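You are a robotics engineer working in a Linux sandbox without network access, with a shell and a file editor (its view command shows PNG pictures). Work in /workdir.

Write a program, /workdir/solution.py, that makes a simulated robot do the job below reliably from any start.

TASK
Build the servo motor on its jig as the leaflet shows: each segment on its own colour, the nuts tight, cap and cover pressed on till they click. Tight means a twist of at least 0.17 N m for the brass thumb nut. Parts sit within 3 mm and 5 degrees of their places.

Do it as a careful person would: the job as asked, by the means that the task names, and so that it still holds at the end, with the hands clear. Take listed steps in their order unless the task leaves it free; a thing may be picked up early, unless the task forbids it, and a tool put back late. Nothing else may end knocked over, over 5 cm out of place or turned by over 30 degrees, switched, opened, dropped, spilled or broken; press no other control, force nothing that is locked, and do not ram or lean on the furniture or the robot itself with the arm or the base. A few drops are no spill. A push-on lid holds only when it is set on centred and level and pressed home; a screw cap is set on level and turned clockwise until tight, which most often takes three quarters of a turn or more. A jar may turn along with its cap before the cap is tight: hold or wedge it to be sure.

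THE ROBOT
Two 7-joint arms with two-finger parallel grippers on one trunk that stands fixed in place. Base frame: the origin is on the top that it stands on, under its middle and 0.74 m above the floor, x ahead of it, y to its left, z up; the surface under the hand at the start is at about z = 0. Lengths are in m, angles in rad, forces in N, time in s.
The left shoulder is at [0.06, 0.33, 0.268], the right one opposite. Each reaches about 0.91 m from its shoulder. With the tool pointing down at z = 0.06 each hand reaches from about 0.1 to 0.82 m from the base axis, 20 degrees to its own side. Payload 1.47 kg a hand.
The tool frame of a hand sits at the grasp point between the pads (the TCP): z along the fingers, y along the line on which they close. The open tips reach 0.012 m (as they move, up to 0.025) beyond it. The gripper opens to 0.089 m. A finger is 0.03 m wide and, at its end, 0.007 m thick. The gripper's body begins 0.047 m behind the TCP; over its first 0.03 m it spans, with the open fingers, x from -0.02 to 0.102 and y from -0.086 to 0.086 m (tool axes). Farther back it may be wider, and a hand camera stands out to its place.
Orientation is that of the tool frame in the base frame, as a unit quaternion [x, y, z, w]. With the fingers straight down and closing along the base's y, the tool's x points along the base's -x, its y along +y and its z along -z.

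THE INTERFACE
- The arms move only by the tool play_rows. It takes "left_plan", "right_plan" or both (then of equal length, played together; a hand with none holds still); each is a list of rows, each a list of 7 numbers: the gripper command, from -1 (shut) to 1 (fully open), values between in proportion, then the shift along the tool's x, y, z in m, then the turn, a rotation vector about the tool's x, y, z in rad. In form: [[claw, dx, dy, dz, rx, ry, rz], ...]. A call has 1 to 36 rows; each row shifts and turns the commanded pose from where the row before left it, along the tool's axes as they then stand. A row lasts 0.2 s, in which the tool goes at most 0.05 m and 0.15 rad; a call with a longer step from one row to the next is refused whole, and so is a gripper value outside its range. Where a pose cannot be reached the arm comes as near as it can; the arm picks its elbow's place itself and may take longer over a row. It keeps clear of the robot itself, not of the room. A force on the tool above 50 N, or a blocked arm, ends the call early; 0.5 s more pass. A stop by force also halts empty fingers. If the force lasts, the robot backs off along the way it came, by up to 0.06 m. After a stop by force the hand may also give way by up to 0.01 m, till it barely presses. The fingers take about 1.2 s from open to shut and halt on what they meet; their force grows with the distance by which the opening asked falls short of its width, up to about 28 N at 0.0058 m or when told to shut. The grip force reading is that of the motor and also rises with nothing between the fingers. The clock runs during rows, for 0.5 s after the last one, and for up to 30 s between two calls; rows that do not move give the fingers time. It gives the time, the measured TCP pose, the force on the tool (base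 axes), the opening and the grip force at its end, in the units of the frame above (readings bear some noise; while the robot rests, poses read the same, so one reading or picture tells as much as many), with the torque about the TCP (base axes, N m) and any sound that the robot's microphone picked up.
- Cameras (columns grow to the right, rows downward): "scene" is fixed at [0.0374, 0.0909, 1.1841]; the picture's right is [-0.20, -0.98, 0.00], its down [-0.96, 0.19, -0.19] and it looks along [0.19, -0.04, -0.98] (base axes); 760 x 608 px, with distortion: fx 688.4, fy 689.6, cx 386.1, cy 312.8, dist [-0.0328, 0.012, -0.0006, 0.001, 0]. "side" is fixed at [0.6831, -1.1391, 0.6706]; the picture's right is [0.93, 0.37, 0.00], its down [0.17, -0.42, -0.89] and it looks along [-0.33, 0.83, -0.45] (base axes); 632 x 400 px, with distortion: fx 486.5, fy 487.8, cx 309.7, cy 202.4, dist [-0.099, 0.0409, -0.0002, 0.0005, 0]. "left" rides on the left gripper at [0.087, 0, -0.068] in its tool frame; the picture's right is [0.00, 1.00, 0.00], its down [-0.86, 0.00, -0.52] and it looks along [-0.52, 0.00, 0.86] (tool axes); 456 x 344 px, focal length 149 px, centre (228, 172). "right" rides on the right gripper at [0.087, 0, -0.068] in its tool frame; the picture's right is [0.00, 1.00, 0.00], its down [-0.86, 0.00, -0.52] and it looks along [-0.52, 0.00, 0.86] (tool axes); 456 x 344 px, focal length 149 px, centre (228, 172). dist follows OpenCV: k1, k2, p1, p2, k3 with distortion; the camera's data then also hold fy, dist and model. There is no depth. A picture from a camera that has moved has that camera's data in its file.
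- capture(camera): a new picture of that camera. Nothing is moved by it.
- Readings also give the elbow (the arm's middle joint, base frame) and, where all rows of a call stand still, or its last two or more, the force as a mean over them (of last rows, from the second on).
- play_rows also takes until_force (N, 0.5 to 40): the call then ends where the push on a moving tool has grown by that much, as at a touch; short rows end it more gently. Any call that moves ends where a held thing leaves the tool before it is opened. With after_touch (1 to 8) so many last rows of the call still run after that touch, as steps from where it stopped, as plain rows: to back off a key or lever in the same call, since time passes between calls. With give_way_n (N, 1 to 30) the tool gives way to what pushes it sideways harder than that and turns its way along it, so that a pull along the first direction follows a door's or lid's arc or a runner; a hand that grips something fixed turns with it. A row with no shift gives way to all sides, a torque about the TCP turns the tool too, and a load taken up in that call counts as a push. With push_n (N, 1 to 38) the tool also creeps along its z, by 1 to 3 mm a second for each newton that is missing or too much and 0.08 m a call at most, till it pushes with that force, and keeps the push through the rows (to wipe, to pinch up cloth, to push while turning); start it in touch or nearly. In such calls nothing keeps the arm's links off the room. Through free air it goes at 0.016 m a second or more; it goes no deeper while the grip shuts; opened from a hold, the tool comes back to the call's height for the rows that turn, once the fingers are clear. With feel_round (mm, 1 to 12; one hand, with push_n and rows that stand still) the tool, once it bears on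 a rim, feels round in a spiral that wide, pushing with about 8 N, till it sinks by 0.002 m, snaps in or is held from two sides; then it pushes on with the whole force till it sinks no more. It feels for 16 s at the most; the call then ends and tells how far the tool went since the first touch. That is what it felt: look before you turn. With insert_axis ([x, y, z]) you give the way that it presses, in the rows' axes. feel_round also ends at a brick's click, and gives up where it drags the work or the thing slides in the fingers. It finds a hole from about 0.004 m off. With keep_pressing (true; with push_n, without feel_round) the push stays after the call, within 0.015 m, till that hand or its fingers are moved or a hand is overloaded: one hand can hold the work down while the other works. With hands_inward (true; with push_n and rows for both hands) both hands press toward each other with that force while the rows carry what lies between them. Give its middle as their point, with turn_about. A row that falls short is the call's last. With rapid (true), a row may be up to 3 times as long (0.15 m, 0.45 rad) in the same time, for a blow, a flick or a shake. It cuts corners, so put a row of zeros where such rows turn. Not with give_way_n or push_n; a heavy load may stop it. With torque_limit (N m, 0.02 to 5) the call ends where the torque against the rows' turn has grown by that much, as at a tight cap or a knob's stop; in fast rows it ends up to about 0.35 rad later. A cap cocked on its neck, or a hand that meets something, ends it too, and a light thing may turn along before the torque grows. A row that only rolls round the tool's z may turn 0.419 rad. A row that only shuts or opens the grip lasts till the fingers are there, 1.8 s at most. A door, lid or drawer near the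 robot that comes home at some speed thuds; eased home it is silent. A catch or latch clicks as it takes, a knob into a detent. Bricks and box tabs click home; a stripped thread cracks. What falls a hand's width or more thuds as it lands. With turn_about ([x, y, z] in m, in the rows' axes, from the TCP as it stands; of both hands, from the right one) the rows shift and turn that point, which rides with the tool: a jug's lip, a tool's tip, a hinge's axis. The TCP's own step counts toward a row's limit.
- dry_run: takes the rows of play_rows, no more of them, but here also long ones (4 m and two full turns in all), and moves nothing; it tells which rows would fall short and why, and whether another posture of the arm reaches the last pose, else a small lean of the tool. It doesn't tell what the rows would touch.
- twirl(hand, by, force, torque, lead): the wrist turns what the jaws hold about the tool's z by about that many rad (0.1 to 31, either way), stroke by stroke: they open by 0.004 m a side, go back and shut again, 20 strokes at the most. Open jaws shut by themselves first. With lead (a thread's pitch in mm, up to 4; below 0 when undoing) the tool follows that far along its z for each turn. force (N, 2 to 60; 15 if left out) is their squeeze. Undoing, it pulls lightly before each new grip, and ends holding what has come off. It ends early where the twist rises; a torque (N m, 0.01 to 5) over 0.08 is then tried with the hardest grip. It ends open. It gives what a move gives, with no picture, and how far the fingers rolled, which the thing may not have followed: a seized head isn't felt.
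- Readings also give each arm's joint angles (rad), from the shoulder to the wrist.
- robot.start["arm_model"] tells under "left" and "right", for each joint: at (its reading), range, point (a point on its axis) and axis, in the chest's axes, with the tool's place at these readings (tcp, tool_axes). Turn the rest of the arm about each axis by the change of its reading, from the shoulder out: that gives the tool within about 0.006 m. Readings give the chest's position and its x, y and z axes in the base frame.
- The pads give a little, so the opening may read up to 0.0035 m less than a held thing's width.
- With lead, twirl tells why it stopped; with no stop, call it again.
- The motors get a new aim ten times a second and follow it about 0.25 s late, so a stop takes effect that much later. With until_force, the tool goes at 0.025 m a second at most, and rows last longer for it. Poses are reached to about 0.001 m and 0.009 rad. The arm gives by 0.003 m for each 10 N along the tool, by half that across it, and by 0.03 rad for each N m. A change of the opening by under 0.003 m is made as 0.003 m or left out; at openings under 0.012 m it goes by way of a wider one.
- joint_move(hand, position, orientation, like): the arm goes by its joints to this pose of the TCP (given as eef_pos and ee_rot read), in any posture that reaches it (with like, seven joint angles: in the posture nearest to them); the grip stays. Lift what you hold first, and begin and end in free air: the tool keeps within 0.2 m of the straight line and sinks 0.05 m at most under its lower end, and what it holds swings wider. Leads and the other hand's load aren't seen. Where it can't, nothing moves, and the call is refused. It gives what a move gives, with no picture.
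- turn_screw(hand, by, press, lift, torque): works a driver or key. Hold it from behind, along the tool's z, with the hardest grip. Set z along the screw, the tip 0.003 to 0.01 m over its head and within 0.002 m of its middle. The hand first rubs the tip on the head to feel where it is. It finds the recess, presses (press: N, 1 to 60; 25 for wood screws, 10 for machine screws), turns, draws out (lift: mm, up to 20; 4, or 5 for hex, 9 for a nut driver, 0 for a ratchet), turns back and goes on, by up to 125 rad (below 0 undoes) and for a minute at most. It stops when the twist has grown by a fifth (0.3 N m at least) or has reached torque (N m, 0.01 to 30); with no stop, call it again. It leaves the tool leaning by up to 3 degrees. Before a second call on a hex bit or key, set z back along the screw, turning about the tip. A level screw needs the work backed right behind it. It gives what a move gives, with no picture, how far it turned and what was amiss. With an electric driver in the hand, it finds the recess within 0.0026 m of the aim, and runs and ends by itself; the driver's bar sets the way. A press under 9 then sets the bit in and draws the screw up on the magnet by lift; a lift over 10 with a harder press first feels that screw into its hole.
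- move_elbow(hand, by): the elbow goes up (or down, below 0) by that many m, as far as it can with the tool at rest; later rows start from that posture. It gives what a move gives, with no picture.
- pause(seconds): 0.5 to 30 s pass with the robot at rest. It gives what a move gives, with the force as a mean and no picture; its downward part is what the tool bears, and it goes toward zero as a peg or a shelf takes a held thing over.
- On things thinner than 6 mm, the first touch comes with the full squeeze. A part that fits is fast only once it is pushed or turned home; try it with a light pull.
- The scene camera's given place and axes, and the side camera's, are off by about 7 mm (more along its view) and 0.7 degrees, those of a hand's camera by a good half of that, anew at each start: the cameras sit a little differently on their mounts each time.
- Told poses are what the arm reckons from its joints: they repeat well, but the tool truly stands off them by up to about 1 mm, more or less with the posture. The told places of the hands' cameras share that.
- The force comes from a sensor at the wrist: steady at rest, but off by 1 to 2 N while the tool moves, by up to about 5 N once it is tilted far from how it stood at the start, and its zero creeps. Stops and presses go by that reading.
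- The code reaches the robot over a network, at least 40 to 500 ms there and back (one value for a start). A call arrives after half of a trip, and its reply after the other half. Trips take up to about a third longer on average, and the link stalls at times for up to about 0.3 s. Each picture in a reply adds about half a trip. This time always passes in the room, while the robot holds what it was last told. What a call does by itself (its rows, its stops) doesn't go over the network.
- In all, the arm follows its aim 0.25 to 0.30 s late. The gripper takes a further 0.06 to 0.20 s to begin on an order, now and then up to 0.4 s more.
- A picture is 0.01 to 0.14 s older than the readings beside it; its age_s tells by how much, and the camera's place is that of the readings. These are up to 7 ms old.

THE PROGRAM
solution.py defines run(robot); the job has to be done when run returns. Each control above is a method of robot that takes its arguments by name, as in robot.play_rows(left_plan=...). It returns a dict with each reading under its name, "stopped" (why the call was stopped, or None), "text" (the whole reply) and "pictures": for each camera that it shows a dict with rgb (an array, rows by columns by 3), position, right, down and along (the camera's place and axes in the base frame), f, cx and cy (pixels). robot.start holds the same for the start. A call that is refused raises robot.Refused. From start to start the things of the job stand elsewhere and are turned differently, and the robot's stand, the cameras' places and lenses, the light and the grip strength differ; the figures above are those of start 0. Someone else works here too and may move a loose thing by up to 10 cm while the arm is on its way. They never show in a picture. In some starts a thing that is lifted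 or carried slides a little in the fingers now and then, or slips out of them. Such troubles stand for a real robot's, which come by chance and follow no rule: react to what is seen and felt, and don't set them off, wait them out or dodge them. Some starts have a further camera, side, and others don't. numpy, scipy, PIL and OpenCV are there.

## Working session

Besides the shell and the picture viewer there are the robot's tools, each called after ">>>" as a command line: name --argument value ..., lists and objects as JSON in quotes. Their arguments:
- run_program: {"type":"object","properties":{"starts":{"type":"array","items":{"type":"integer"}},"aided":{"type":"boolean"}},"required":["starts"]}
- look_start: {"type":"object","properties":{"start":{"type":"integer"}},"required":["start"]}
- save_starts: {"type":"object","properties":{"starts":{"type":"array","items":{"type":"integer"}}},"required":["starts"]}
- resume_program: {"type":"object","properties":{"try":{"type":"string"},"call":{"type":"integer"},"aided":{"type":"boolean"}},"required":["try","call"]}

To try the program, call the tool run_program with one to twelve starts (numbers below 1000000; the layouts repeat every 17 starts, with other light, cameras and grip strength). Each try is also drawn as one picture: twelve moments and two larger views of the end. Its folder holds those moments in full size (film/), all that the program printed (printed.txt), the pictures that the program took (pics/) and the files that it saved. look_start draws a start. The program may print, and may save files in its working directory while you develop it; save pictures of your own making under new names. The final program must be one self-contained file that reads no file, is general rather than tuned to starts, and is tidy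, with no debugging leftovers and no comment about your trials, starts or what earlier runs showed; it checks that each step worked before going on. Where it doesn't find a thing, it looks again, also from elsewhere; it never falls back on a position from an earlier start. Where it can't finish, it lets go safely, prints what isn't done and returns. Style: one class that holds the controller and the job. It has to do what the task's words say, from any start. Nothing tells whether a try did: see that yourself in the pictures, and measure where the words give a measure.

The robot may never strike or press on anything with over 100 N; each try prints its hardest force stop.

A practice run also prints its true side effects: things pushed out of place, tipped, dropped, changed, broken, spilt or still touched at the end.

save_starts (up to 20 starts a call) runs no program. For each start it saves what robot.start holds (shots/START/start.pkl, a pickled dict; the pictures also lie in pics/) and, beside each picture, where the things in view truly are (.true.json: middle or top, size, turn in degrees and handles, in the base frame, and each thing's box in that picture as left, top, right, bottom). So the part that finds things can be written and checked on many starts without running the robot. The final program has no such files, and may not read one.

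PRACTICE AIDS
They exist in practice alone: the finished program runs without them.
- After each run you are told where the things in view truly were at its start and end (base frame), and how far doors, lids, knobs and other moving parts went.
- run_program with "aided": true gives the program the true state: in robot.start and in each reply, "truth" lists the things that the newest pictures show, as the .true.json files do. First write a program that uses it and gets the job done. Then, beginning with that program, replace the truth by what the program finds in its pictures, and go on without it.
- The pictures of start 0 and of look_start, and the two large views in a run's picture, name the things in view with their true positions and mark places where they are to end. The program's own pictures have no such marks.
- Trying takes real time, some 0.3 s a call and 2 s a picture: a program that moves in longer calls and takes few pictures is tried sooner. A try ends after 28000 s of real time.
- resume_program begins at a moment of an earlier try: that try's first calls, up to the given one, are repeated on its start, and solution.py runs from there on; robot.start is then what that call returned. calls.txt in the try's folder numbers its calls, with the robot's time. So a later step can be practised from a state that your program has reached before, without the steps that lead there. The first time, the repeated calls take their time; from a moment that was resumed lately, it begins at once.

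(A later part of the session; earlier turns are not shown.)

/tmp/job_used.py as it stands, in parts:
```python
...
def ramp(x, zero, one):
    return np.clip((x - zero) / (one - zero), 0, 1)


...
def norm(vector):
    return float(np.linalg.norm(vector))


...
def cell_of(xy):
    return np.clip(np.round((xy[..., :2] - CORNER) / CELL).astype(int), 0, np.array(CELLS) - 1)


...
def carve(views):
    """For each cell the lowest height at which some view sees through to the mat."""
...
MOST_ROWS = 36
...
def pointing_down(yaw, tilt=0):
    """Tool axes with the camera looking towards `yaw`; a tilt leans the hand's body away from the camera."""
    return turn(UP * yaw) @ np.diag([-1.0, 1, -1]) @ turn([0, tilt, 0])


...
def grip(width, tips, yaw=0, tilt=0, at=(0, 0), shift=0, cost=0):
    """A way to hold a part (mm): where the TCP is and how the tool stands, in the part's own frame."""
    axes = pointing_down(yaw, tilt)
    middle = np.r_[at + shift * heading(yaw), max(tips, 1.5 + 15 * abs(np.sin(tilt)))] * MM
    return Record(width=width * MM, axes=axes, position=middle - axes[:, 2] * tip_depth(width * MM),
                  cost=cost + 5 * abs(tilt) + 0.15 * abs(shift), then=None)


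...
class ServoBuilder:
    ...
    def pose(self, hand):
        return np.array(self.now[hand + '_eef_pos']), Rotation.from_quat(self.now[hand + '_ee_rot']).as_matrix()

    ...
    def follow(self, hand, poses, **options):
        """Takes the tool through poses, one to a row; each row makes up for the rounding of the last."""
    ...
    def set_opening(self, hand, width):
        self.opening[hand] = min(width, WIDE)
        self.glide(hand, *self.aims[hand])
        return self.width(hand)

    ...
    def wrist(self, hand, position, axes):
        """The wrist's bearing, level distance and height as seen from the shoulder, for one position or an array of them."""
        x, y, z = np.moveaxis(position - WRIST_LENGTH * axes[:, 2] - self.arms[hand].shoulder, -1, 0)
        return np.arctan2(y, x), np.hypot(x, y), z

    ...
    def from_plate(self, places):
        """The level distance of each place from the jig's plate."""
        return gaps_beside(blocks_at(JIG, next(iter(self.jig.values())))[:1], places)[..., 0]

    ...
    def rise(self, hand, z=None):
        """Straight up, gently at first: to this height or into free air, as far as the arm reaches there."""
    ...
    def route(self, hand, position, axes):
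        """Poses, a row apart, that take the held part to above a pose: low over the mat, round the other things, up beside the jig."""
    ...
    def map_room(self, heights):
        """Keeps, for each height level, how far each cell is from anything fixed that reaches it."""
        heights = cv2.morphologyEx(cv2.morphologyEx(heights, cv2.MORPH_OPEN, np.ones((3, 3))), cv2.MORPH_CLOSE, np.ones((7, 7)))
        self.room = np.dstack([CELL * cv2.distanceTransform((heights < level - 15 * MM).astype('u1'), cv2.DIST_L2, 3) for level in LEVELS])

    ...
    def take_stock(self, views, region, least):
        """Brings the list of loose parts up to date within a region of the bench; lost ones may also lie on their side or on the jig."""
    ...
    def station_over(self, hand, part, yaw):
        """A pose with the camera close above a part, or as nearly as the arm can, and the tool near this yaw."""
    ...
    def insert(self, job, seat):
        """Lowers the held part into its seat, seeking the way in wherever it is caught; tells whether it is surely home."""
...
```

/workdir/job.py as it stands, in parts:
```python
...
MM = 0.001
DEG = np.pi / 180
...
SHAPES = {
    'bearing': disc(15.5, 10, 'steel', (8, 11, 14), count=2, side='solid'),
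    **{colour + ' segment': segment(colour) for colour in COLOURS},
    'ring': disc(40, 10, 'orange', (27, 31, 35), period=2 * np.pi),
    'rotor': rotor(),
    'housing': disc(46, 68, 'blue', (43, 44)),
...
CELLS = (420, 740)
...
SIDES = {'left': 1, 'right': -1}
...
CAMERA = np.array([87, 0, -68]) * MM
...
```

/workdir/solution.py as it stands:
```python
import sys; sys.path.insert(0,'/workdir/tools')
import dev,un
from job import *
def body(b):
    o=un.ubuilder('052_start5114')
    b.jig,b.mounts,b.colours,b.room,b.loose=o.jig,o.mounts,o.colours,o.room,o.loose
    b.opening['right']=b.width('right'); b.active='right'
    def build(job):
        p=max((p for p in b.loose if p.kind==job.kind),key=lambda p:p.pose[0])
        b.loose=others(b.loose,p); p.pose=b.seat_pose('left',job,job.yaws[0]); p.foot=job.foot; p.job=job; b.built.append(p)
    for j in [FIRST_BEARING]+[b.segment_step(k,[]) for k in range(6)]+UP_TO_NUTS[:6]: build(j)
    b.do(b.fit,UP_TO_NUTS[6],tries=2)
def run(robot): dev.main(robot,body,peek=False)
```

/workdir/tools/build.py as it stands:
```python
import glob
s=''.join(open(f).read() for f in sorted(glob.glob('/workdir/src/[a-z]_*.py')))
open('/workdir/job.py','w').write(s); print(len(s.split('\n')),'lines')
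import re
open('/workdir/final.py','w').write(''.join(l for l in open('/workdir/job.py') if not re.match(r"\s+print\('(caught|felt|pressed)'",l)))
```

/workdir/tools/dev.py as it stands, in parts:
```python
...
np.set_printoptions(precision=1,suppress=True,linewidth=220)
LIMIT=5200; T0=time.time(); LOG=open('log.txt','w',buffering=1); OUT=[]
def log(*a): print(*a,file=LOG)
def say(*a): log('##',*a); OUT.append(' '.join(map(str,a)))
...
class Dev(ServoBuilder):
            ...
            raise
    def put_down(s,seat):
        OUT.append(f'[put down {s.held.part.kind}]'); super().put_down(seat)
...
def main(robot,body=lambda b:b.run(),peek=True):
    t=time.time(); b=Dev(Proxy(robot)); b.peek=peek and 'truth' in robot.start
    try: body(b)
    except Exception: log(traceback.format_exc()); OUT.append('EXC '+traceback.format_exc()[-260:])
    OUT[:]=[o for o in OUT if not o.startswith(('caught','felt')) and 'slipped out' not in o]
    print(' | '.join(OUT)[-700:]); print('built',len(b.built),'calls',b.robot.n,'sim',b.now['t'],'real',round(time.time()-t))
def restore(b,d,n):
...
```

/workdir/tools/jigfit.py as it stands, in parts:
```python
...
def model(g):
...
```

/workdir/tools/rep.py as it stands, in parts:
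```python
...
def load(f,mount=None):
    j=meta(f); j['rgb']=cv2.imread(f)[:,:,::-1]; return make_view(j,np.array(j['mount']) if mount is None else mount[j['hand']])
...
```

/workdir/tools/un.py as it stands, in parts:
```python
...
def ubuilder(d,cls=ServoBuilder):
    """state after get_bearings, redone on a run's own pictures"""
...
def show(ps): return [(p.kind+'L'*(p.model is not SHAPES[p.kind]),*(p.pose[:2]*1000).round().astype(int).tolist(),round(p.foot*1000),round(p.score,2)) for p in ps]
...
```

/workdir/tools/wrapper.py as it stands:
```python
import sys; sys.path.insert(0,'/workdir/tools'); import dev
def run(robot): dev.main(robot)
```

View /workdir/v/a.png

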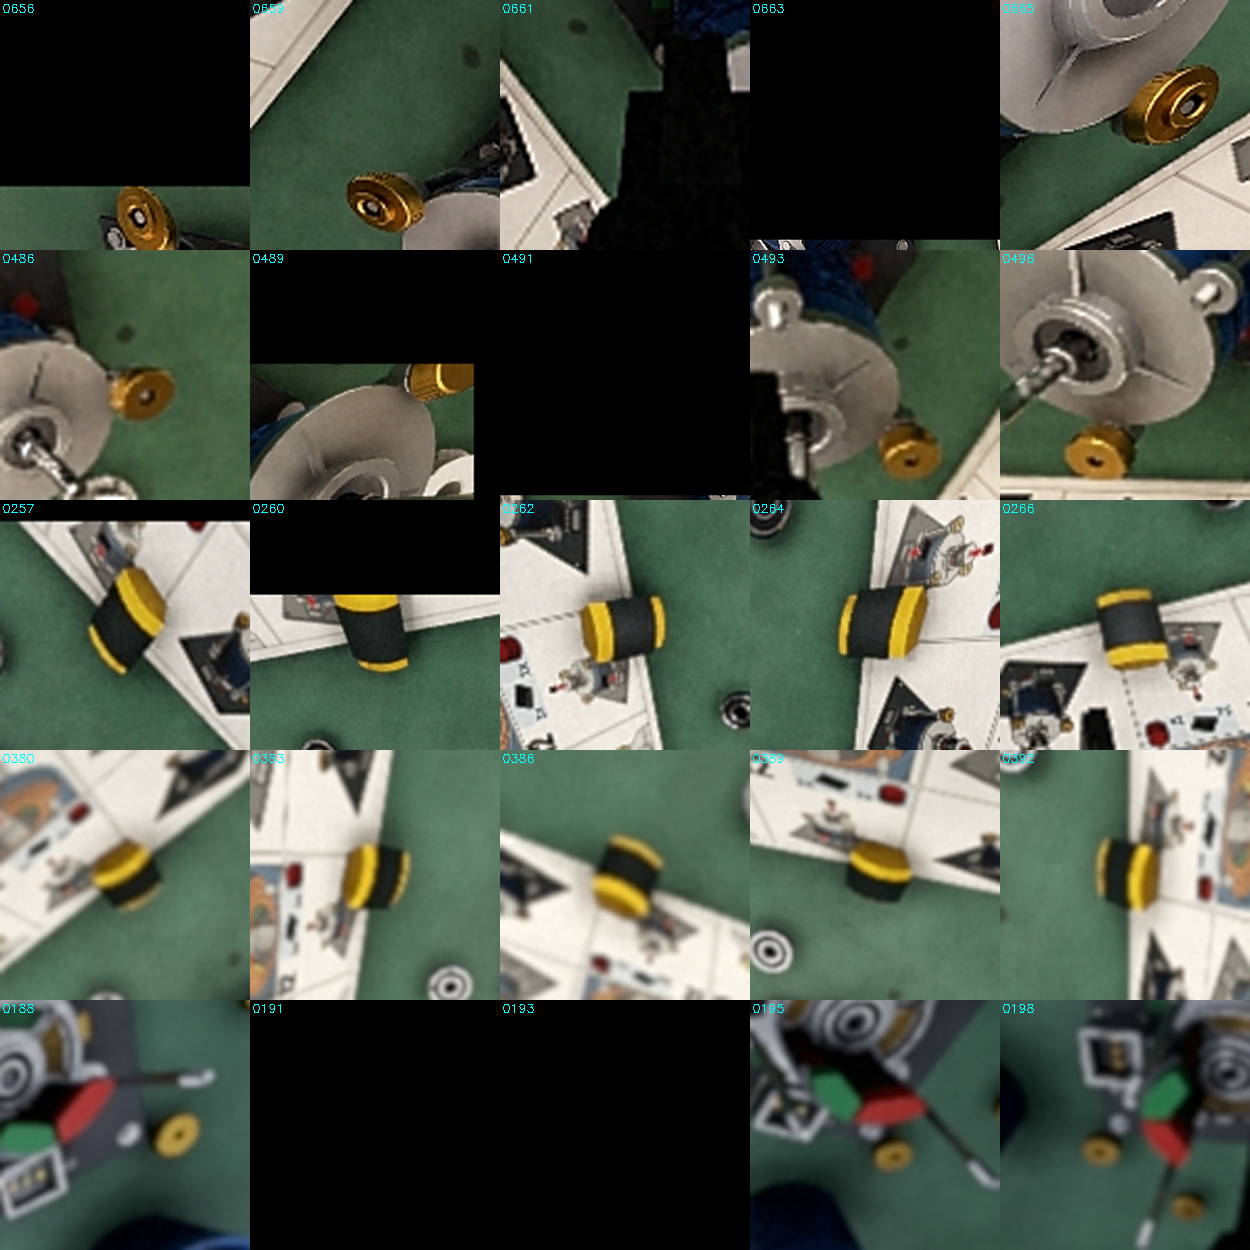

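```bash
cd /workdir && tail -n 2 /tmp/b5.out; cat > /tmp/b8.py <<'E'
import sys; sys.path[:0]=['/workdir/tools']
from bench import *
R=pickle.load(open('/tmp/b4_0.pkl','rb'))+pickle.load(open('/tmp/b4_1.pkl','rb')); H=pickle.load(open('/tmp/b6.pkl','rb'))
for K in (21,27,35):
    rows=[]
    for d,h in H.items():
        solid=cv2.morphologyEx((h>0).astype('u1'),cv2.MORPH_CLOSE,np.ones((3,3)))
        bulk=cv2.morphologyEx(solid,cv2.MORPH_OPEN,cv2.getStructuringElement(cv2.MORPH_ELLIPSE,(K,K)))
        dist=3*cv2.distanceTransform(1-bulk,cv2.DIST_L2,3)
        rows+=[(r[1],r[2],bool(r[3]),r[4],dist[tuple(cell_of(r[6]))],d,r[6]) for r in R if r[0]==d]
    print(K)
    for k in SHAPES:
        real=np.array([r[4] for r in rows if r[0]==k and r[1]]); gh=np.array([r[4] for r in rows if r[0]==k and not r[2] and r[3]>.24])
        print(f' {k:15s} real dist lowest',np.sort(real)[:5].round(),'ghost dist',np.sort(gh)[::-1][:9].round(),len(gh))
E
python3 /tmp/b8.py
```

```text
5106_547      yellow s   5 n1 [(0, 90)] ['L0 0.64 d4'] 2
5106_564      yellow s  21 n1 [(0, 90)] ['L0 0.64 d3'] 10
21
 bearing         real dist lowest [54. 59. 60. 60. 60.] ghost dist [25. 15. 14. 14. 13. 13. 11. 11. 11.] 57
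 red segment     real dist lowest [42. 46. 48. 49. 52.] ghost dist [93. 90. 86. 81.] 4
 yellow segment  real dist lowest [11. 29. 44. 47. 49.] ghost dist [199. 192. 108.  77.   6.   6.   3.   3.   0.] 69
 green segment   real dist lowest [23. 25. 44. 48. 58.] ghost dist [] 0
 ring            real dist lowest [ 94.  95.  95. 106. 106.] ghost dist [] 0
 rotor           real dist lowest [ 8. 40. 44. 63. 64.] ghost dist [] 0
 housing         real dist lowest [0. 0. 0. 0. 0.] ghost dist [] 0
 shield          real dist lowest [0. 0. 0. 0. 0.] ghost dist [0. 0. 0. 0. 0.] 5
 nut             real dist lowest [23. 28. 32. 36. 37.] ghost dist [164. 163. 155. 155.  99.  88.   7.   7.   6.] 39
 seal            real dist lowest [21. 40. 40. 46. 50.] ghost dist [] 0
 spacer          real dist lowest [11. 20. 32. 37. 44.] ghost dist [78.] 1
 pulley          real dist lowest [59. 68. 68. 69. 69.] ghost dist [20. 14.  6.  3.  3.  3.  0.  0.  0.] 38
 cover           real dist lowest [ 41.  42.  99. 115. 116.] ghost dist [0. 0.] 2
 cap             real dist lowest [63. 64. 68. 81. 82.] ghost dist [244. 143. 125.  92.  91.] 5
 stand           real dist lowest [47. 53. 71. 71. 75.] ghost dist [0. 0. 0. 0. 0. 0. 0. 0. 0.] 13
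27
 bearing         real dist lowest [54. 59. 60. 60. 63.] ghost dist [223. 220. 210. 205. 197. 179. 172. 169. 166.] 57
 red segment     real dist lowest [46. 47. 48. 49. 52.] ghost dist [93. 90. 89. 81.] 4
 yellow segment  real dist lowest [14. 32. 50. 50. 50.] ghost dist [199. 192. 108.  80.   7.   6.   6.   4.   3.] 69
 green segment   real dist lowest [27. 36. 46. 51. 58.] ghost dist [] 0
 ring            real dist lowest [ 94.  95.  96. 106. 106.] ghost dist [] 0
 rotor           real dist lowest [40. 56. 62. 64. 68.] ghost dist [] 0
 housing         real dist lowest [0. 0. 0. 0. 0.] ghost dist [] 0
 shield          real dist lowest [0. 0. 0. 0. 0.] ghost dist [0. 0. 0. 0. 0.] 5
 nut             real dist lowest [23. 39. 40. 40. 40.] ghost dist [167. 163. 155. 155. 103.  89.  11.   8.   8.] 39
 seal            real dist lowest [25. 41. 46. 53. 60.] ghost dist [] 0
 spacer          real dist lowest [11. 21. 37. 40. 46.] ghost dist [81.] 1
 pulley          real dist lowest [60. 69. 69. 70. 70.] ghost dist [126.  20.  14.  11.   8.   7.   7.   6.   4.] 38
 cover           real dist lowest [ 42.  43.  99. 115. 116.] ghost dist [0. 0.] 2
 cap             real dist lowest [64. 64. 69. 82. 82.] ghost dist [244. 143. 125.  92.  90.] 5
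 stand           real dist lowest [51. 53. 71. 73. 78.] ghost dist [3. 0. 0. 0. 0. 0. 0. 0. 0.] 13
35
 bearing         real dist lowest [54. 59. 60. 60. 63.] ghost dist [272. 249. 241. 240. 236. 232. 232. 214. 214.] 57
 red segment     real dist lowest [46. 48. 52. 52. 52.] ghost dist [98. 92. 89. 81.] 4
 yellow segment  real dist lowest [20. 50. 50. 52. 62.] ghost dist [305. 206. 192. 183.  11.  10.   6.   6.   4.] 69
 green segment   real dist lowest [49. 55. 64. 82. 86.] ghost dist [] 0
 ring            real dist lowest [ 95.  97. 100. 106. 106.] ghost dist [] 0
 rotor           real dist lowest [68. 76. 77. 77. 83.] ghost dist [] 0
 housing         real dist lowest [ 99. 119. 120. 137. 139.] ghost dist [] 0
 shield          real dist lowest [102. 103. 105. 107. 115.] ghost dist [47.  0.  0.  0.  0.] 5
 nut             real dist lowest [26. 43. 45. 54. 54.] ghost dist [169. 167. 155. 155. 112.  89.  12.  12.  12.] 39
 seal            real dist lowest [ 63.  64.  88. 112. 112.] ghost dist [] 0
 spacer          real dist lowest [14. 40. 49. 56. 58.] ghost dist [84.] 1
 pulley          real dist lowest [ 69. 107. 115. 121. 122.] ghost dist [211. 136. 133. 126.  31.  21.  20.  12.  11.] 38
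 cover           real dist lowest [ 46.  46. 101. 115. 119.] ghost dist [21.  0.] 2
 cap             real dist lowest [64. 67. 71. 86. 89.] ghost dist [246. 143. 127.  98.  92.] 5
 stand           real dist lowest [84. 85. 91. 95. 96.] ghost dist [4. 4. 3. 0. 0. 0. 0. 0. 0.] 13
```

```bash
cd /workdir && python3 - <<'E'
import sys; sys.path.insert(0,'/workdir/tools'); from ed import sub
sub('e',
'''            if thing.fallen and self.from_plate(thing.pose) > 30 * MM:
                thing.score *= ramp(self.room[tuple(cell_of(thing.pose))][0], 0, 12 * MM)
''','''            if self.from_plate(thing.pose) > 30 * MM:
                thing.score *= max(ramp(self.room[tuple(cell_of(thing.pose))][0], 0, 18 * MM), 0.5 * (not thing.fallen))
''',
"thing.score > 1.8 * least","not thing.fallen or thing.score > 1.8 * least",
'''        self.take_stock(views + close, np.ones(CELLS, bool), 0.1)
        heights = carve(views + close)
''','''        heights = carve(views + close)
        self.map_room(cv2.morphologyEx(heights, cv2.MORPH_OPEN, cv2.getStructuringElement(cv2.MORPH_ELLIPSE, (35, 35))))
        self.take_stock(views + close, np.ones(CELLS, bool), 0.1)
''')
E
python3 tools/build.py; cat > /tmp/b9.py <<'E'
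import sys; sys.path[:0]=['/workdir/tools']
from bench import *
R=pickle.load(open('/tmp/b4_0.pkl','rb'))+pickle.load(open('/tmp/b4_1.pkl','rb'))
for d in sys.argv[1:]:
    b=un.ubuilder(d); real=[r for r in R if r[0]==d and r[2]]
    print(d,len(b.loose),'unmatched',[un.show([p]) for p in b.loose if not any(r[1]==p.kind and norm(r[6][:2]-p.pose[:2])<.008 for r in real)],'lowest',un.show(sorted(b.loose,key=lambda p:p.score)[:2]))
    # stations
    for p in b.loose:
        if p.kind in('shield','housing','ring','rotor') or min(norm(p.pose[:2]-a.shoulder[:2]) for a in b.arms.values())<.2:
            h=min(SIDES,key=lambda h:norm(p.pose[:2]-b.arms[h].shoulder[:2])); yaw=b.wrist(h,np.r_[p.pose[:2],0],pointing_down(0))[0]+np.pi
            pos,ax=b.station_over(h,p,yaw); x,_,z=(np.r_[p.pose[:2],p.model.top]-pos)@ax-CAMERA
            print('   ',p.kind,round(norm(p.pose[:2]-b.arms[h].shoulder[:2]),2),'ang',round(np.arctan2(-x,z)/DEG),'dist',round(z*1000),'tilt',round(np.arccos(-ax[2,2])/DEG),end=';')
    print()
E
python3 /tmp/b9.py 052_start5111 052_start5113 052_start5106 052_start5109
```

```text
1600 lines
052_start5111 21 unmatched [] lowest [('rotor', 390, -153, 0, 0.19), ('stand', 399, -203, 0, np.float32(0.38))]
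    housing 0.41 ang 5 dist 123 tilt 0;    nut 0.11 ang 28 dist 118 tilt 26;    shield 0.36 ang 8 dist 143 tilt 0;    cover 0.1 ang 29 dist 192 tilt 14;    ring 0.18 ang 4 dist 123 tilt 0;    rotor 0.37 ang 0 dist 123 tilt 0;
052_start5113 21 unmatched [] lowest [('rotor', 212, -321, 0, np.float32(0.41)), ('nut', 219, -35, 0, np.float32(0.53))]
    housing 0.37 ang 5 dist 123 tilt 0;    shield 0.48 ang 8 dist 143 tilt 0;    ring 0.37 ang 4 dist 123 tilt 0;    rotor 0.15 ang 0 dist 123 tilt 0;
052_start5106 21 unmatched [] lowest [('rotor', 168, -152, 0, np.float32(0.34)), ('stand', 401, -196, 0, np.float32(0.43))]
    shield 0.16 ang 8 dist 143 tilt 0;    bearing 0.12 ang 28 dist 118 tilt 26;    spacer 0.17 ang 0 dist 123 tilt 0;    housing 0.27 ang 5 dist 123 tilt 0;    nut 0.17 ang 0 dist 171 tilt 0;    ring 0.52 ang 4 dist 123 tilt 0;    rotor 0.21 ang 0 dist 123 tilt 0;
052_start5109 21 unmatched [] lowest [('rotor', 357, -397, 0, np.float32(0.28)), ('stand', 403, -400, 0, np.float32(0.45))]
    seal 0.15 ang 0 dist 155 tilt 0;    shield 0.5 ang 8 dist 143 tilt 0;    housing 0.18 ang 5 dist 123 tilt 0;    nut 0.13 ang 14 dist 138 tilt 14;    ring 0.19 ang 4 dist 123 tilt 0;    rotor 0.3 ang 0 dist 123 tilt 0;
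```

```bash
cd /workdir && python3 - <<'E'
import sys; sys.path.insert(0,'/workdir/tools'); from ed import sub
sub('e',"np.ones(CELLS, bool), 0.1)","np.ones(CELLS, bool), 0.05)","np.ones(CELLS, bool), 0.07)","np.ones(CELLS, bool), 0.05)")
E
python3 tools/build.py; grep -a -A1 '## SLIP' runs/04[78]*/log.txt runs/051*/log.txt | grep -a 'SLIP\|->' | sed 's/runs.//; s/.log.txt.## / /; s/_start/ /; s/  */ /g' | paste -sd' ' | sed 's/ 0[45][0-9] [0-9]* ->/ ->/g; s/ \(0[45][0-9] [0-9]* SLIP\)/\n\1/g' | cut -c1-130; grep -c slipped runs/052*/printed.txt; grep -ac '## take' runs/051*/log.txt
```

```text
1600 lines
047 2009 SLIP nut after 14s foot 27 d_jig 239
047 2009 SLIP nut after 9s foot 37 d_jig 185
047 2009 SLIP nut after 6s foot 25 d_jig 146
047 2009 SLIP nut after 6s foot 24 d_jig 145
047 2009 SLIP nut after 75s foot 24 d_jig 237
047 2012 SLIP nut after 12s foot 11 d_jig 148
047 2012 SLIP nut after 10s foot 15 d_jig 168
047 2015 SLIP red segment after 6s foot 24 d_jig 415
047 2015 SLIP red segment after 5s foot 23 d_jig 415
047 2015 SLIP rotor after 9s foot 96 d_jig 98
047 2018 SLIP green segment after 6s foot 24 d_jig 198
048 2019 SLIP yellow segment after 14s foot 53 d_jig 32
048 2019 SLIP nut after 9s foot 38 d_jig 133
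048 2019 SLIP cap after 8s foot 11 d_jig 254
048 2021 SLIP red segment after 5s foot 24 d_jig 439
048 2021 SLIP bearing after 8s foot 131 d_jig 111
048 2021 SLIP nut after 13s foot 96 d_jig 119
048 2023 SLIP bearing after 16s foot 38 d_jig 0
048 2023 SLIP green segment after 5s foot 80 d_jig 103
048 2023 SLIP yellow segment after 63s foot 125 d_jig 99
048 3010 SLIP seal after 8s foot 11 d_jig 501
048 3010 SLIP seal after 8s foot 27 d_jig 548
051 2040 SLIP yellow segment after 11s foot 23 d_jig 163
051 2040 SLIP green segment after 5s foot 73 d_jig 103
051 2040 SLIP ring after 11s foot 131 d_jig 48
051 2040 SLIP cover after 9s foot 14 d_jig 238
051 2045 SLIP seal after 3s foot 7 d_jig 449
051 2045 SLIP seal after 4s foot 7 d_jig 228
051 2047 SLIP red segment after 8s foot 14 d_jig 295
051 2047 SLIP yellow segment after 12s foot 130 d_jig 56
051 2047 SLIP housing after 5s foot 24 d_jig 246
051 2050 SLIP red segment after 9s foot 14 d_jig 383
051 2056 SLIP housing after 12s foot 97 d_jig 139
runs/052_start5103/printed.txt:0
runs/052_start5104/printed.txt:3
runs/052_start5106/printed.txt:0
runs/052_start5109/printed.txt:0
runs/052_start5111/printed.txt:2
runs/052_start5112/printed.txt:0
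runs/052_start5113/printed.txt:2
runs/052_start5114/printed.txt:1
runs/051_start2040/log.txt:26
runs/051_start2041/log.txt:20
runs/051_start2042/log.txt:20
runs/051_start2045/log.txt:25
runs/051_start2047/log.txt:30
runs/051_start2048/log.txt:21
runs/051_start2050/log.txt:27
runs/051_start2056/log.txt:25
```

```bash
cd /workdir && python3 - <<'E'
s=open('tools/dev.py').read()
s=s.replace("LIMIT=5200","LIMIT=6000")
s=s.replace("    def put_down(s,seat):","""    drops=()
    def carry(s,position,axes):
        h=s.held.hand
        if len(s.built) in s.drops and s.from_plate(position)<0:
            s.drops.remove(len(s.built)); s.rise(h); poses=s.route(h,position,axes); k=max(1,int(len(poses)*s.rng.uniform(.6,1)))
            for b in range(0,k,MOST_ROWS): s.follow(h,poses[b:min(k,b+MOST_ROWS)])
            held,old=s.held,s.opening[h]; s.held=None; s.set_opening(h,held.grip.width+10*MM); s.now=s.robot.pause(seconds=1); s.held=held; say('TEST DROP'); s.set_opening(h,old)
        super().carry(position,axes)
    def put_down(s,seat):""")
s=s.replace("b.peek=peek and 'truth' in robot.start\n","""b.peek=peek and 'truth' in robot.start
    import os; n=int(os.getcwd().split('start')[-1]); b.rng=np.random.default_rng(n)
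    if 6000<n<7000: b.drops=set(b.rng.choice(20,4,replace=False).tolist())
""")
s=s.replace("print(' | '.join(OUT)[-700:])","print(' | '.join(OUT)[-300:])")
open('tools/dev.py','w').write(s)
E
cp tools/wrapper.py solution.py
```

```text
(no output)
```

>>> run_program --starts '[6007,6012,6014,6015,6001,6006,6009,6016]' --aided true

```text
start 6007: the program ran to its end; ended at 2442 s after 1014 calls; force stops 0; side effects: none; picture: runs/055_start6007/film.png
truly, at the start (base frame, m): motor bearing middle [0.175, 0.358, 0.005], turned 65.0 degrees; motor bearing middle [0.54, 0.484, 0.005], turned -171.0 degrees; yellow stator segment middle [0.34, 0.107, 0.026], turned 165.0 degrees; green stator segment middle [0.427, -0.118, 0.026], turned 59.0 degrees; red stator segment middle [0.229, 0.071, 0.026], turned -9.0 degrees; yellow stator segment middle [0.497, 0.397, 0.026], turned 88.0 degrees; green stator segment middle [0.306, 0.203, 0.026], turned 176.0 degrees; red stator segment middle [0.415, 0.168, 0.026], turned -73.0 degrees; orange bus ring middle [0.572, 0.276, 0.005], turned 96.0 degrees; blue stator housing middle [0.316, -0.242, 0.034], turned 76.0 degrees; servo rotor middle [0.166, -0.152, 0.07], turned -112.0 degrees; front shield middle [0.14, -0.477, 0.014], turned 134.0 degrees; brown lip seal middle [0.458, -0.286, 0.005], turned 68.0 degrees; black shaft spacer middle [0.226, -0.317, 0.005], turned 2.0 degrees; toothed pulley middle [0.396, -0.42, 0.011], turned 67.0 degrees; brass thumb nut middle [0.231, -0.031, 0.007], turned 134.0 degrees
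truly, at the end (base frame, m): motor bearing middle [0.339, -0.05, 0.097], turned -7.0 degrees; yellow stator segment middle [0.34, -0.019, 0.054], turned 91.0 degrees; green stator segment middle [0.313, -0.035, 0.054], turned 150.0 degrees; red stator segment middle [0.312, -0.066, 0.054], turned -150.0 degrees; yellow stator segment middle [0.339, -0.081, 0.054], turned -88.0 degrees; green stator segment middle [0.368, -0.066, 0.054], turned -30.0 degrees; red stator segment middle [0.367, -0.034, 0.054], turned 29.0 degrees; orange bus ring middle [0.34, -0.051, 0.08], turned -132.0 degrees; blue stator housing middle [0.34, -0.05, 0.062], turned 90.0 degrees; servo rotor middle [0.34, -0.05, 0.099], turned -127.0 degrees; front shield middle [0.348, -0.05, 0.105], turned -90.0 degrees; brown lip seal middle [0.34, -0.05, 0.119], turned 143.0 degrees; black shaft spacer middle [0.34, -0.05, 0.131], turned -179.0 degrees; toothed pulley middle [0.34, -0.05, 0.147], turned 126.0 degrees; brass thumb nut middle [0.313, -0.003, 0.112], turned 38.0 degrees; brass thumb nut middle [0.394, -0.05, 0.112], turned 60.0 degrees
d_jig 117 | [over spacer [ 0.  -0.4 -0.1] tilt 180] | [done spacer [0.6 0.3] dz 0 tilt 180] | SLIP pulley after 9s foot 15 d_jig 228 | -> [ 4.9 -3.6 11. ] tilt 0 | SLIP cover after 10s foot 14 d_jig 273 | it found no way there; nothing moved | it found no way there; nothing moved | pressed True -1.0
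built 20 calls 1014 sim 2442.0 real 2767

start 6012: the program ran to its end; ended at 3824 s after 1539 calls; force stops 0; side effects: none; picture: runs/055_start6012/film.png
truly, at the start (base frame, m): motor bearing middle [0.28, 0.157, 0.005], turned 7.0 degrees; motor bearing middle [0.576, 0.392, 0.005], turned 139.0 degrees; yellow stator segment middle [0.452, -0.075, 0.026], turned -147.0 degrees; green stator segment middle [0.364, 0.114, 0.026], turned 107.0 degrees; red stator segment middle [0.595, 0.237, 0.026], turned -89.0 degrees; yellow stator segment middle [0.429, 0.235, 0.026], turned 67.0 degrees; green stator segment middle [0.444, 0.068, 0.026], turned -117.0 degrees; red stator segment middle [0.354, 0.258, 0.026], turned 124.0 degrees; orange bus ring middle [0.241, 0.349, 0.005], turned 91.0 degrees; blue stator housing middle [0.466, -0.335, 0.034], turned -77.0 degrees; servo rotor middle [0.388, -0.154, 0.07], turned 81.0 degrees; front shield middle [0.358, -0.533, 0.014], turned 126.0 degrees; brown lip seal middle [0.221, -0.044, 0.005], turned -16.0 degrees; black shaft spacer middle [0.328, -0.308, 0.005], turned -49.0 degrees; toothed pulley middle [0.289, -0.219, 0.011], turned -34.0 degrees; brass thumb nut middle [0.16, 0.016, 0.007], turned 172.0 degrees
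truly, at the end (base frame, m): motor bearing middle [0.34, -0.05, 0.097], turned 0.0 degrees; motor bearing middle [0.34, -0.05, 0.033], turned 125.0 degrees; yellow stator segment middle [0.34, -0.082, 0.054], turned -89.0 degrees; green stator segment middle [0.313, -0.035, 0.054], turned 150.0 degrees; red stator segment middle [0.368, -0.035, 0.054], turned 30.0 degrees; yellow stator segment middle [0.34, -0.019, 0.054], turned 91.0 degrees; green stator segment middle [0.367, -0.066, 0.054], turned -31.0 degrees; red stator segment middle [0.313, -0.066, 0.054], turned -152.0 degrees; orange bus ring middle [0.34, -0.05, 0.08], turned 91.0 degrees; blue stator housing middle [0.34, -0.05, 0.062], turned -47.0 degrees; servo rotor middle [0.34, -0.05, 0.099], turned 177.0 degrees; front shield middle [0.336, -0.057, 0.105], turned 150.0 degrees; brown lip seal middle [0.34, -0.05, 0.119], turned -142.0 degrees; black shaft spacer middle [0.341, -0.05, 0.131], turned -2.0 degrees; toothed pulley middle [0.34, -0.05, 0.147], turned -94.0 degrees; brass thumb nut middle [0.394, -0.05, 0.112], turned 95.0 degrees
er where it was seen | [put down cap] | [put down cap] | [put down cap] | [put down cap] | [put down cap] | [put down cap] | [put down cap] | [put down cap] | [put down cap] | no hand can bring the cap to the jig | [put down cap] | [put down cap] | [put down cap] | [put down cap] | pressed True -1.2
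built 20 calls 1539 sim 3824.1 real 3756

start 6014: the program ran to its end; ended at 3016 s after 1375 calls; force stops 1, the hardest at 50 N; side effects: sm cap is still touched; picture: runs/055_start6014/film.png
truly, at the start (base frame, m): motor bearing middle [0.137, 0.043, 0.005], turned 131.0 degrees; motor bearing middle [0.525, 0.108, 0.005], turned -122.0 degrees; yellow stator segment middle [0.607, 0.217, 0.026], turned -96.0 degrees; green stator segment middle [0.379, 0.033, 0.026], turned -25.0 degrees; red stator segment middle [0.339, 0.351, 0.026], turned -80.0 degrees; yellow stator segment middle [0.438, -0.141, 0.026], turned -62.0 degrees; green stator segment middle [0.46, 0.245, 0.026], turned 102.0 degrees; red stator segment middle [0.468, -0.286, 0.026], turned -128.0 degrees; orange bus ring middle [0.292, 0.045, 0.005], turned -94.0 degrees; blue stator housing middle [0.408, -0.448, 0.034], turned -98.0 degrees; servo rotor middle [0.211, -0.323, 0.07], turned 168.0 degrees; front shield middle [0.448, -0.592, 0.014], turned 72.0 degrees; brown lip seal middle [0.324, -0.267, 0.005], turned -156.0 degrees; black shaft spacer middle [0.288, -0.529, 0.005], turned -179.0 degrees; toothed pulley middle [0.285, -0.444, 0.011], turned -110.0 degrees; brass thumb nut middle [0.287, -0.039, 0.007], turned -96.0 degrees
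truly, at the end (base frame, m): motor bearing middle [0.34, -0.15, 0.033], turned -108.0 degrees; yellow stator segment middle [0.339, -0.182, 0.054], turned -90.0 degrees; green stator segment middle [0.367, -0.166, 0.054], turned -28.0 degrees; red stator segment middle [0.313, -0.166, 0.054], turned -151.0 degrees; yellow stator segment middle [0.339, -0.119, 0.054], turned 88.0 degrees; green stator segment middle [0.313, -0.134, 0.054], turned 150.0 degrees; red stator segment middle [0.368, -0.134, 0.054], turned 30.0 degrees; orange bus ring middle [0.341, -0.15, 0.08], turned -93.0 degrees; blue stator housing middle [0.34, -0.15, 0.062], turned -38.0 degrees; servo rotor middle [0.34, -0.15, 0.099], turned -74.0 degrees; front shield middle [0.336, -0.158, 0.105], turned 150.0 degrees; brown lip seal middle [0.34, -0.15, 0.119], turned -52.0 degrees; black shaft spacer middle [0.34, -0.15, 0.131], turned -87.0 degrees; toothed pulley middle [0.34, -0.15, 0.147], turned -82.0 degrees; brass thumb nut middle [0.313, -0.197, 0.112], turned -149.0 degrees; brass thumb nut middle [0.394, -0.15, 0.112], turned -180.0 degrees
cap] | row 1 steps farther than a row can; nothing moved | [put down cap] | row 1 steps farther than a row can; nothing moved | [put down cap] | row 1 steps farther than a row can; nothing moved | [put down cap] | row 1 steps farther than a row can; nothing moved | The hand could not be moved clear.
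built 19 calls 1375 sim 2985.0 real 3057

start 6015: the program ran to its end; ended at 2166 s after 978 calls; force stops 7, the hardest at 62 N; side effects: none; picture: runs/055_start6015/film.png
truly, at the start (base frame, m): motor bearing middle [0.343, 0.197, 0.005], turned -10.0 degrees; motor bearing middle [0.131, 0.117, 0.005], turned 112.0 degrees; yellow stator segment middle [0.352, 0.036, 0.026], turned -113.0 degrees; green stator segment middle [0.21, 0.027, 0.026], turned 85.0 degrees; red stator segment middle [0.286, 0.148, 0.026], turned 143.0 degrees; yellow stator segment middle [0.337, 0.418, 0.026], turned -22.0 degrees; green stator segment middle [0.291, 0.06, 0.026], turned -157.0 degrees; red stator segment middle [0.094, 0.017, 0.026], turned -14.0 degrees; orange bus ring middle [0.488, 0.237, 0.005], turned -95.0 degrees; blue stator housing middle [0.102, -0.121, 0.034], turned 17.0 degrees; servo rotor middle [0.385, -0.033, 0.07], turned -18.0 degrees; front shield middle [0.567, -0.397, 0.014], turned 43.0 degrees; brown lip seal middle [0.357, -0.355, 0.005], turned 61.0 degrees; black shaft spacer middle [0.211, -0.3, 0.005], turned 130.0 degrees; toothed pulley middle [0.23, -0.393, 0.011], turned 8.0 degrees; brass thumb nut middle [0.142, -0.233, 0.007], turned 89.0 degrees
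truly, at the end (base frame, m): motor bearing middle [0.29, -0.1, 0.033], turned 52.0 degrees; motor bearing middle [0.116, 0.175, 0.005], turned 112.0 degrees; yellow stator segment middle [0.291, -0.131, 0.054], turned -92.0 degrees; green stator segment middle [0.263, -0.084, 0.054], turned 151.0 degrees; red stator segment middle [0.318, -0.084, 0.054], turned 30.0 degrees; yellow stator segment middle [0.29, -0.068, 0.054], turned 89.0 degrees; green stator segment middle [0.318, -0.115, 0.054], turned -30.0 degrees; red stator segment middle [0.263, -0.115, 0.054], turned -149.0 degrees; orange bus ring middle [0.29, -0.1, 0.08], turned 174.0 degrees; blue stator housing middle [0.29, -0.1, 0.062], turned -56.0 degrees; servo rotor middle [0.29, -0.101, 0.099], turned -33.0 degrees; front shield middle [0.567, -0.397, 0.014], turned 43.0 degrees; brown lip seal middle [0.357, -0.355, 0.005], turned 61.0 degrees; black shaft spacer middle [0.211, -0.3, 0.005], turned 130.0 degrees; toothed pulley middle [0.23, -0.393, 0.011], turned 8.0 degrees; brass thumb nut middle [0.142, -0.233, 0.007], turned 89.0 degrees
| the bearing is not to be felt where it was seen | the fingers did not close on the bearing | drag bearing right -20.0 | the bearing is not to be felt where it was seen | the fingers did not close on the bearing | Not done: bearing, shield, nut, seal, spacer, pulley, cover, cap, tightening the nuts
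built 10 calls 978 sim 2165.7 real 1945

start 6001: the program ran to its end; ended at 5595 s after 2673 calls; force stops 0; side effects: none; picture: runs/055_start6001/film.png
truly, at the start (base frame, m): motor bearing middle [0.169, 0.106, 0.005], turned 122.0 degrees; motor bearing middle [0.465, 0.078, 0.005], turned -80.0 degrees; yellow stator segment middle [0.329, 0.353, 0.026], turned 98.0 degrees; green stator segment middle [0.44, -0.007, 0.026], turned -22.0 degrees; red stator segment middle [0.354, 0.257, 0.026], turned 170.0 degrees; yellow stator segment middle [0.247, 0.526, 0.026], turned -173.0 degrees; green stator segment middle [0.209, 0.354, 0.026], turned 116.0 degrees; red stator segment middle [0.291, 0.172, 0.026], turned -33.0 degrees; orange bus ring middle [0.452, 0.333, 0.005], turned 64.0 degrees; blue stator housing middle [0.151, -0.071, 0.034], turned -170.0 degrees; servo rotor middle [0.079, -0.17, 0.07], turned -94.0 degrees; front shield middle [0.426, -0.364, 0.014], turned 91.0 degrees; brown lip seal middle [0.292, -0.245, 0.005], turned -33.0 degrees; black shaft spacer middle [0.548, -0.343, 0.005], turned 97.0 degrees; toothed pulley middle [0.143, -0.433, 0.011], turned 170.0 degrees; brass thumb nut middle [0.248, -0.102, 0.007], turned -54.0 degrees
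truly, at the end (base frame, m): motor bearing middle [0.34, 0.0, 0.033], turned 167.0 degrees; motor bearing middle [0.34, 0.0, 0.097], turned 159.0 degrees; yellow stator segment middle [0.34, 0.032, 0.054], turned 91.0 degrees; green stator segment middle [0.313, 0.016, 0.054], turned 150.0 degrees; red stator segment middle [0.367, 0.016, 0.054], turned 31.0 degrees; yellow stator segment middle [0.34, -0.032, 0.054], turned -89.0 degrees; green stator segment middle [0.368, -0.015, 0.054], turned -30.0 degrees; red stator segment middle [0.312, -0.016, 0.054], turned -150.0 degrees; orange bus ring middle [0.341, 0.0, 0.08], turned 3.0 degrees; blue stator housing middle [0.34, 0.0, 0.062], turned 179.0 degrees; servo rotor middle [0.34, 0.0, 0.099], turned -124.0 degrees; front shield middle [0.336, -0.007, 0.105], turned 150.0 degrees; brown lip seal middle [0.34, 0.0, 0.119], turned -69.0 degrees; black shaft spacer middle [0.34, 0.0, 0.131], turned -123.0 degrees; toothed pulley middle [0.34, 0.0, 0.147], turned -83.0 degrees; brass thumb nut middle [0.313, -0.047, 0.112], turned -47.0 degrees
cap left -5.1 | the fingers met something on their way to the cap | drag cap left -6.4 | the fingers met something on their way to the cap | drag cap left -5.1 | the fingers met something on their way to the cap | drag cap left -5.0 | the fingers met something on their way to the cap | Not done: cap
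built 19 calls 2673 sim 5595.0 real 5196

start 6006: the program ran to its end; ended at 3548 s after 1288 calls; force stops 0; side effects: none; picture: runs/055_start6006/film.png
truly, at the start (base frame, m): motor bearing middle [0.487, 0.329, 0.005], turned 20.0 degrees; motor bearing middle [0.228, 0.028, 0.005], turned -48.0 degrees; yellow stator segment middle [0.332, -0.252, 0.026], turned -64.0 degrees; green stator segment middle [0.161, -0.018, 0.026], turned -78.0 degrees; red stator segment middle [0.502, 0.123, 0.026], turned -104.0 degrees; yellow stator segment middle [0.23, 0.129, 0.026], turned 116.0 degrees; green stator segment middle [0.31, 0.288, 0.026], turned -77.0 degrees; red stator segment middle [0.351, -0.047, 0.026], turned -63.0 degrees; orange bus ring middle [0.544, 0.218, 0.005], turned 119.0 degrees; blue stator housing middle [0.424, -0.445, 0.034], turned 40.0 degrees; servo rotor middle [0.312, -0.403, 0.07], turned -32.0 degrees; front shield middle [0.46, -0.625, 0.014], turned 162.0 degrees; brown lip seal middle [0.103, -0.527, 0.005], turned -104.0 degrees; black shaft spacer middle [0.481, -0.326, 0.005], turned 116.0 degrees; toothed pulley middle [0.291, -0.521, 0.011], turned 92.0 degrees; brass thumb nut middle [0.432, -0.204, 0.007], turned 39.0 degrees
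truly, at the end (base frame, m): motor bearing middle [0.34, -0.15, 0.033], turned 6.0 degrees; motor bearing middle [0.34, -0.15, 0.097], turned -80.0 degrees; yellow stator segment middle [0.34, -0.118, 0.054], turned 91.0 degrees; green stator segment middle [0.312, -0.134, 0.054], turned 149.0 degrees; red stator segment middle [0.313, -0.165, 0.054], turned -150.0 degrees; yellow stator segment middle [0.339, -0.182, 0.054], turned -90.0 degrees; green stator segment middle [0.367, -0.165, 0.054], turned -31.0 degrees; red stator segment middle [0.367, -0.135, 0.054], turned 30.0 degrees; orange bus ring middle [0.34, -0.15, 0.08], turned 73.0 degrees; blue stator housing middle [0.34, -0.15, 0.062], turned 98.0 degrees; servo rotor middle [0.34, -0.15, 0.099], turned 13.0 degrees; front shield middle [0.348, -0.15, 0.105], turned -90.0 degrees; brown lip seal middle [0.34, -0.15, 0.119], turned 2.0 degrees; black shaft spacer middle [0.34, -0.15, 0.131], turned -139.0 degrees; toothed pulley middle [0.339, -0.15, 0.147], turned 166.0 degrees; brass thumb nut middle [0.394, -0.15, 0.112], turned 25.0 degrees
 | the nut is no longer where it was seen | the nut is no longer where it was seen | TEST DROP | SLIP spacer after 14s foot 182 d_jig 87 | -> [83.7 33.9  5. ] tilt 180 | [over spacer [0.  0.1 0.1] tilt 180] | [done spacer [ 0.4 -0.3] dz 0 tilt 180] | TEST DROP | SLIP cap after 12s foot 158 d_jig 110
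built 20 calls 1288 sim 3547.5 real 3784

start 6009: the program ran to its end; ended at 6691 s after 3174 calls; force stops 0; side effects: none; picture: runs/055_start6009/film.png
truly, at the start (base frame, m): motor bearing middle [0.219, 0.23, 0.005], turned 40.0 degrees; motor bearing middle [0.361, 0.411, 0.005], turned 145.0 degrees; yellow stator segment middle [0.374, 0.261, 0.026], turned 163.0 degrees; green stator segment middle [0.441, 0.046, 0.026], turned 25.0 degrees; red stator segment middle [0.447, 0.418, 0.026], turned -63.0 degrees; yellow stator segment middle [0.311, 0.313, 0.026], turned 4.0 degrees; green stator segment middle [0.508, 0.536, 0.026], turned -144.0 degrees; red stator segment middle [0.516, 0.318, 0.026], turned -69.0 degrees; orange bus ring middle [0.61, 0.403, 0.005], turned 76.0 degrees; blue stator housing middle [0.496, -0.274, 0.034], turned -108.0 degrees; servo rotor middle [0.295, -0.183, 0.07], turned 100.0 degrees; front shield middle [0.37, -0.482, 0.014], turned -80.0 degrees; brown lip seal middle [0.248, -0.414, 0.005], turned 142.0 degrees; black shaft spacer middle [0.264, -0.047, 0.005], turned 165.0 degrees; toothed pulley middle [0.2, -0.481, 0.011], turned 1.0 degrees; brass thumb nut middle [0.201, -0.315, 0.007], turned 118.0 degrees
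truly, at the end (base frame, m): motor bearing middle [0.219, 0.23, 0.005], turned 40.0 degrees; motor bearing middle [0.34, 0.05, 0.033], turned 101.0 degrees; yellow stator segment middle [0.341, 0.018, 0.054], turned -91.0 degrees; green stator segment middle [0.303, 0.068, 0.043], turned 157.0 degrees; red stator segment middle [0.376, 0.069, 0.054], turned 30.0 degrees; yellow stator segment middle [0.341, 0.082, 0.054], turned 89.0 degrees; green stator segment middle [0.368, 0.033, 0.054], turned -30.0 degrees; red stator segment middle [0.516, 0.318, 0.026], turned -69.0 degrees; orange bus ring middle [0.61, 0.403, 0.005], turned 76.0 degrees; blue stator housing middle [0.496, -0.274, 0.034], turned -108.0 degrees; servo rotor middle [0.295, -0.183, 0.07], turned 100.0 degrees; front shield middle [0.37, -0.482, 0.014], turned -80.0 degrees; brown lip seal middle [0.248, -0.414, 0.005], turned 142.0 degrees; black shaft spacer middle [0.264, -0.047, 0.005], turned 165.0 degrees; toothed pulley middle [0.2, -0.481, 0.011], turned 1.0 degrees; brass thumb nut middle [0.201, -0.315, 0.007], turned 118.0 degrees
.6 | drag green segment left 22.7 | EXC   reply = self.robot.play_rows(**{hand + '_plan': rows}, **options)
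  File "/workdir/tools/dev.py", line 26, in g
    if time.time()-T0>LIMIT: raise TimeoutError('dev limit')
                             ^^^^^^^^^^^^^^^^^^^^^^^^^^^^^^^
TimeoutError: dev limit

built 5 calls 3175 sim 6690.8 real 6001

start 6016: the program ran to its end; ended at 3249 s after 1839 calls; force stops 0; side effects: none; picture: runs/055_start6016/film.png
truly, at the start (base frame, m): motor bearing middle [0.259, 0.122, 0.005], turned -167.0 degrees; motor bearing middle [0.295, 0.198, 0.005], turned 71.0 degrees; yellow stator segment middle [0.415, 0.018, 0.026], turned 165.0 degrees; green stator segment middle [0.448, 0.19, 0.026], turned 91.0 degrees; red stator segment middle [0.43, 0.329, 0.026], turned 62.0 degrees; yellow stator segment middle [0.242, 0.403, 0.026], turned 79.0 degrees; green stator segment middle [0.381, 0.406, 0.026], turned -144.0 degrees; red stator segment middle [0.37, 0.271, 0.026], turned -104.0 degrees; orange bus ring middle [0.57, 0.267, 0.005], turned 140.0 degrees; blue stator housing middle [0.375, -0.366, 0.034], turned 30.0 degrees; servo rotor middle [0.239, -0.033, 0.07], turned 1.0 degrees; front shield middle [0.388, -0.528, 0.014], turned 46.0 degrees; brown lip seal middle [0.455, -0.113, 0.005], turned -157.0 degrees; black shaft spacer middle [0.57, -0.36, 0.005], turned 13.0 degrees; toothed pulley middle [0.26, -0.473, 0.011], turned -14.0 degrees; brass thumb nut middle [0.163, -0.437, 0.007], turned -155.0 degrees
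truly, at the end (base frame, m): 
r housing [-0.4  1.6 -0.3] tilt 180] | the housing does not go into its place | [put down housing] | [over housing [-0.3  1.3 -0.2] tilt 180] | the housing does not go into its place | Not done: bearing, housing, shield, nut, seal, spacer, pulley, cover, cap, tightening the nuts | [put down housing]
built 9 calls 1839 sim 3248.8 real 3135
```

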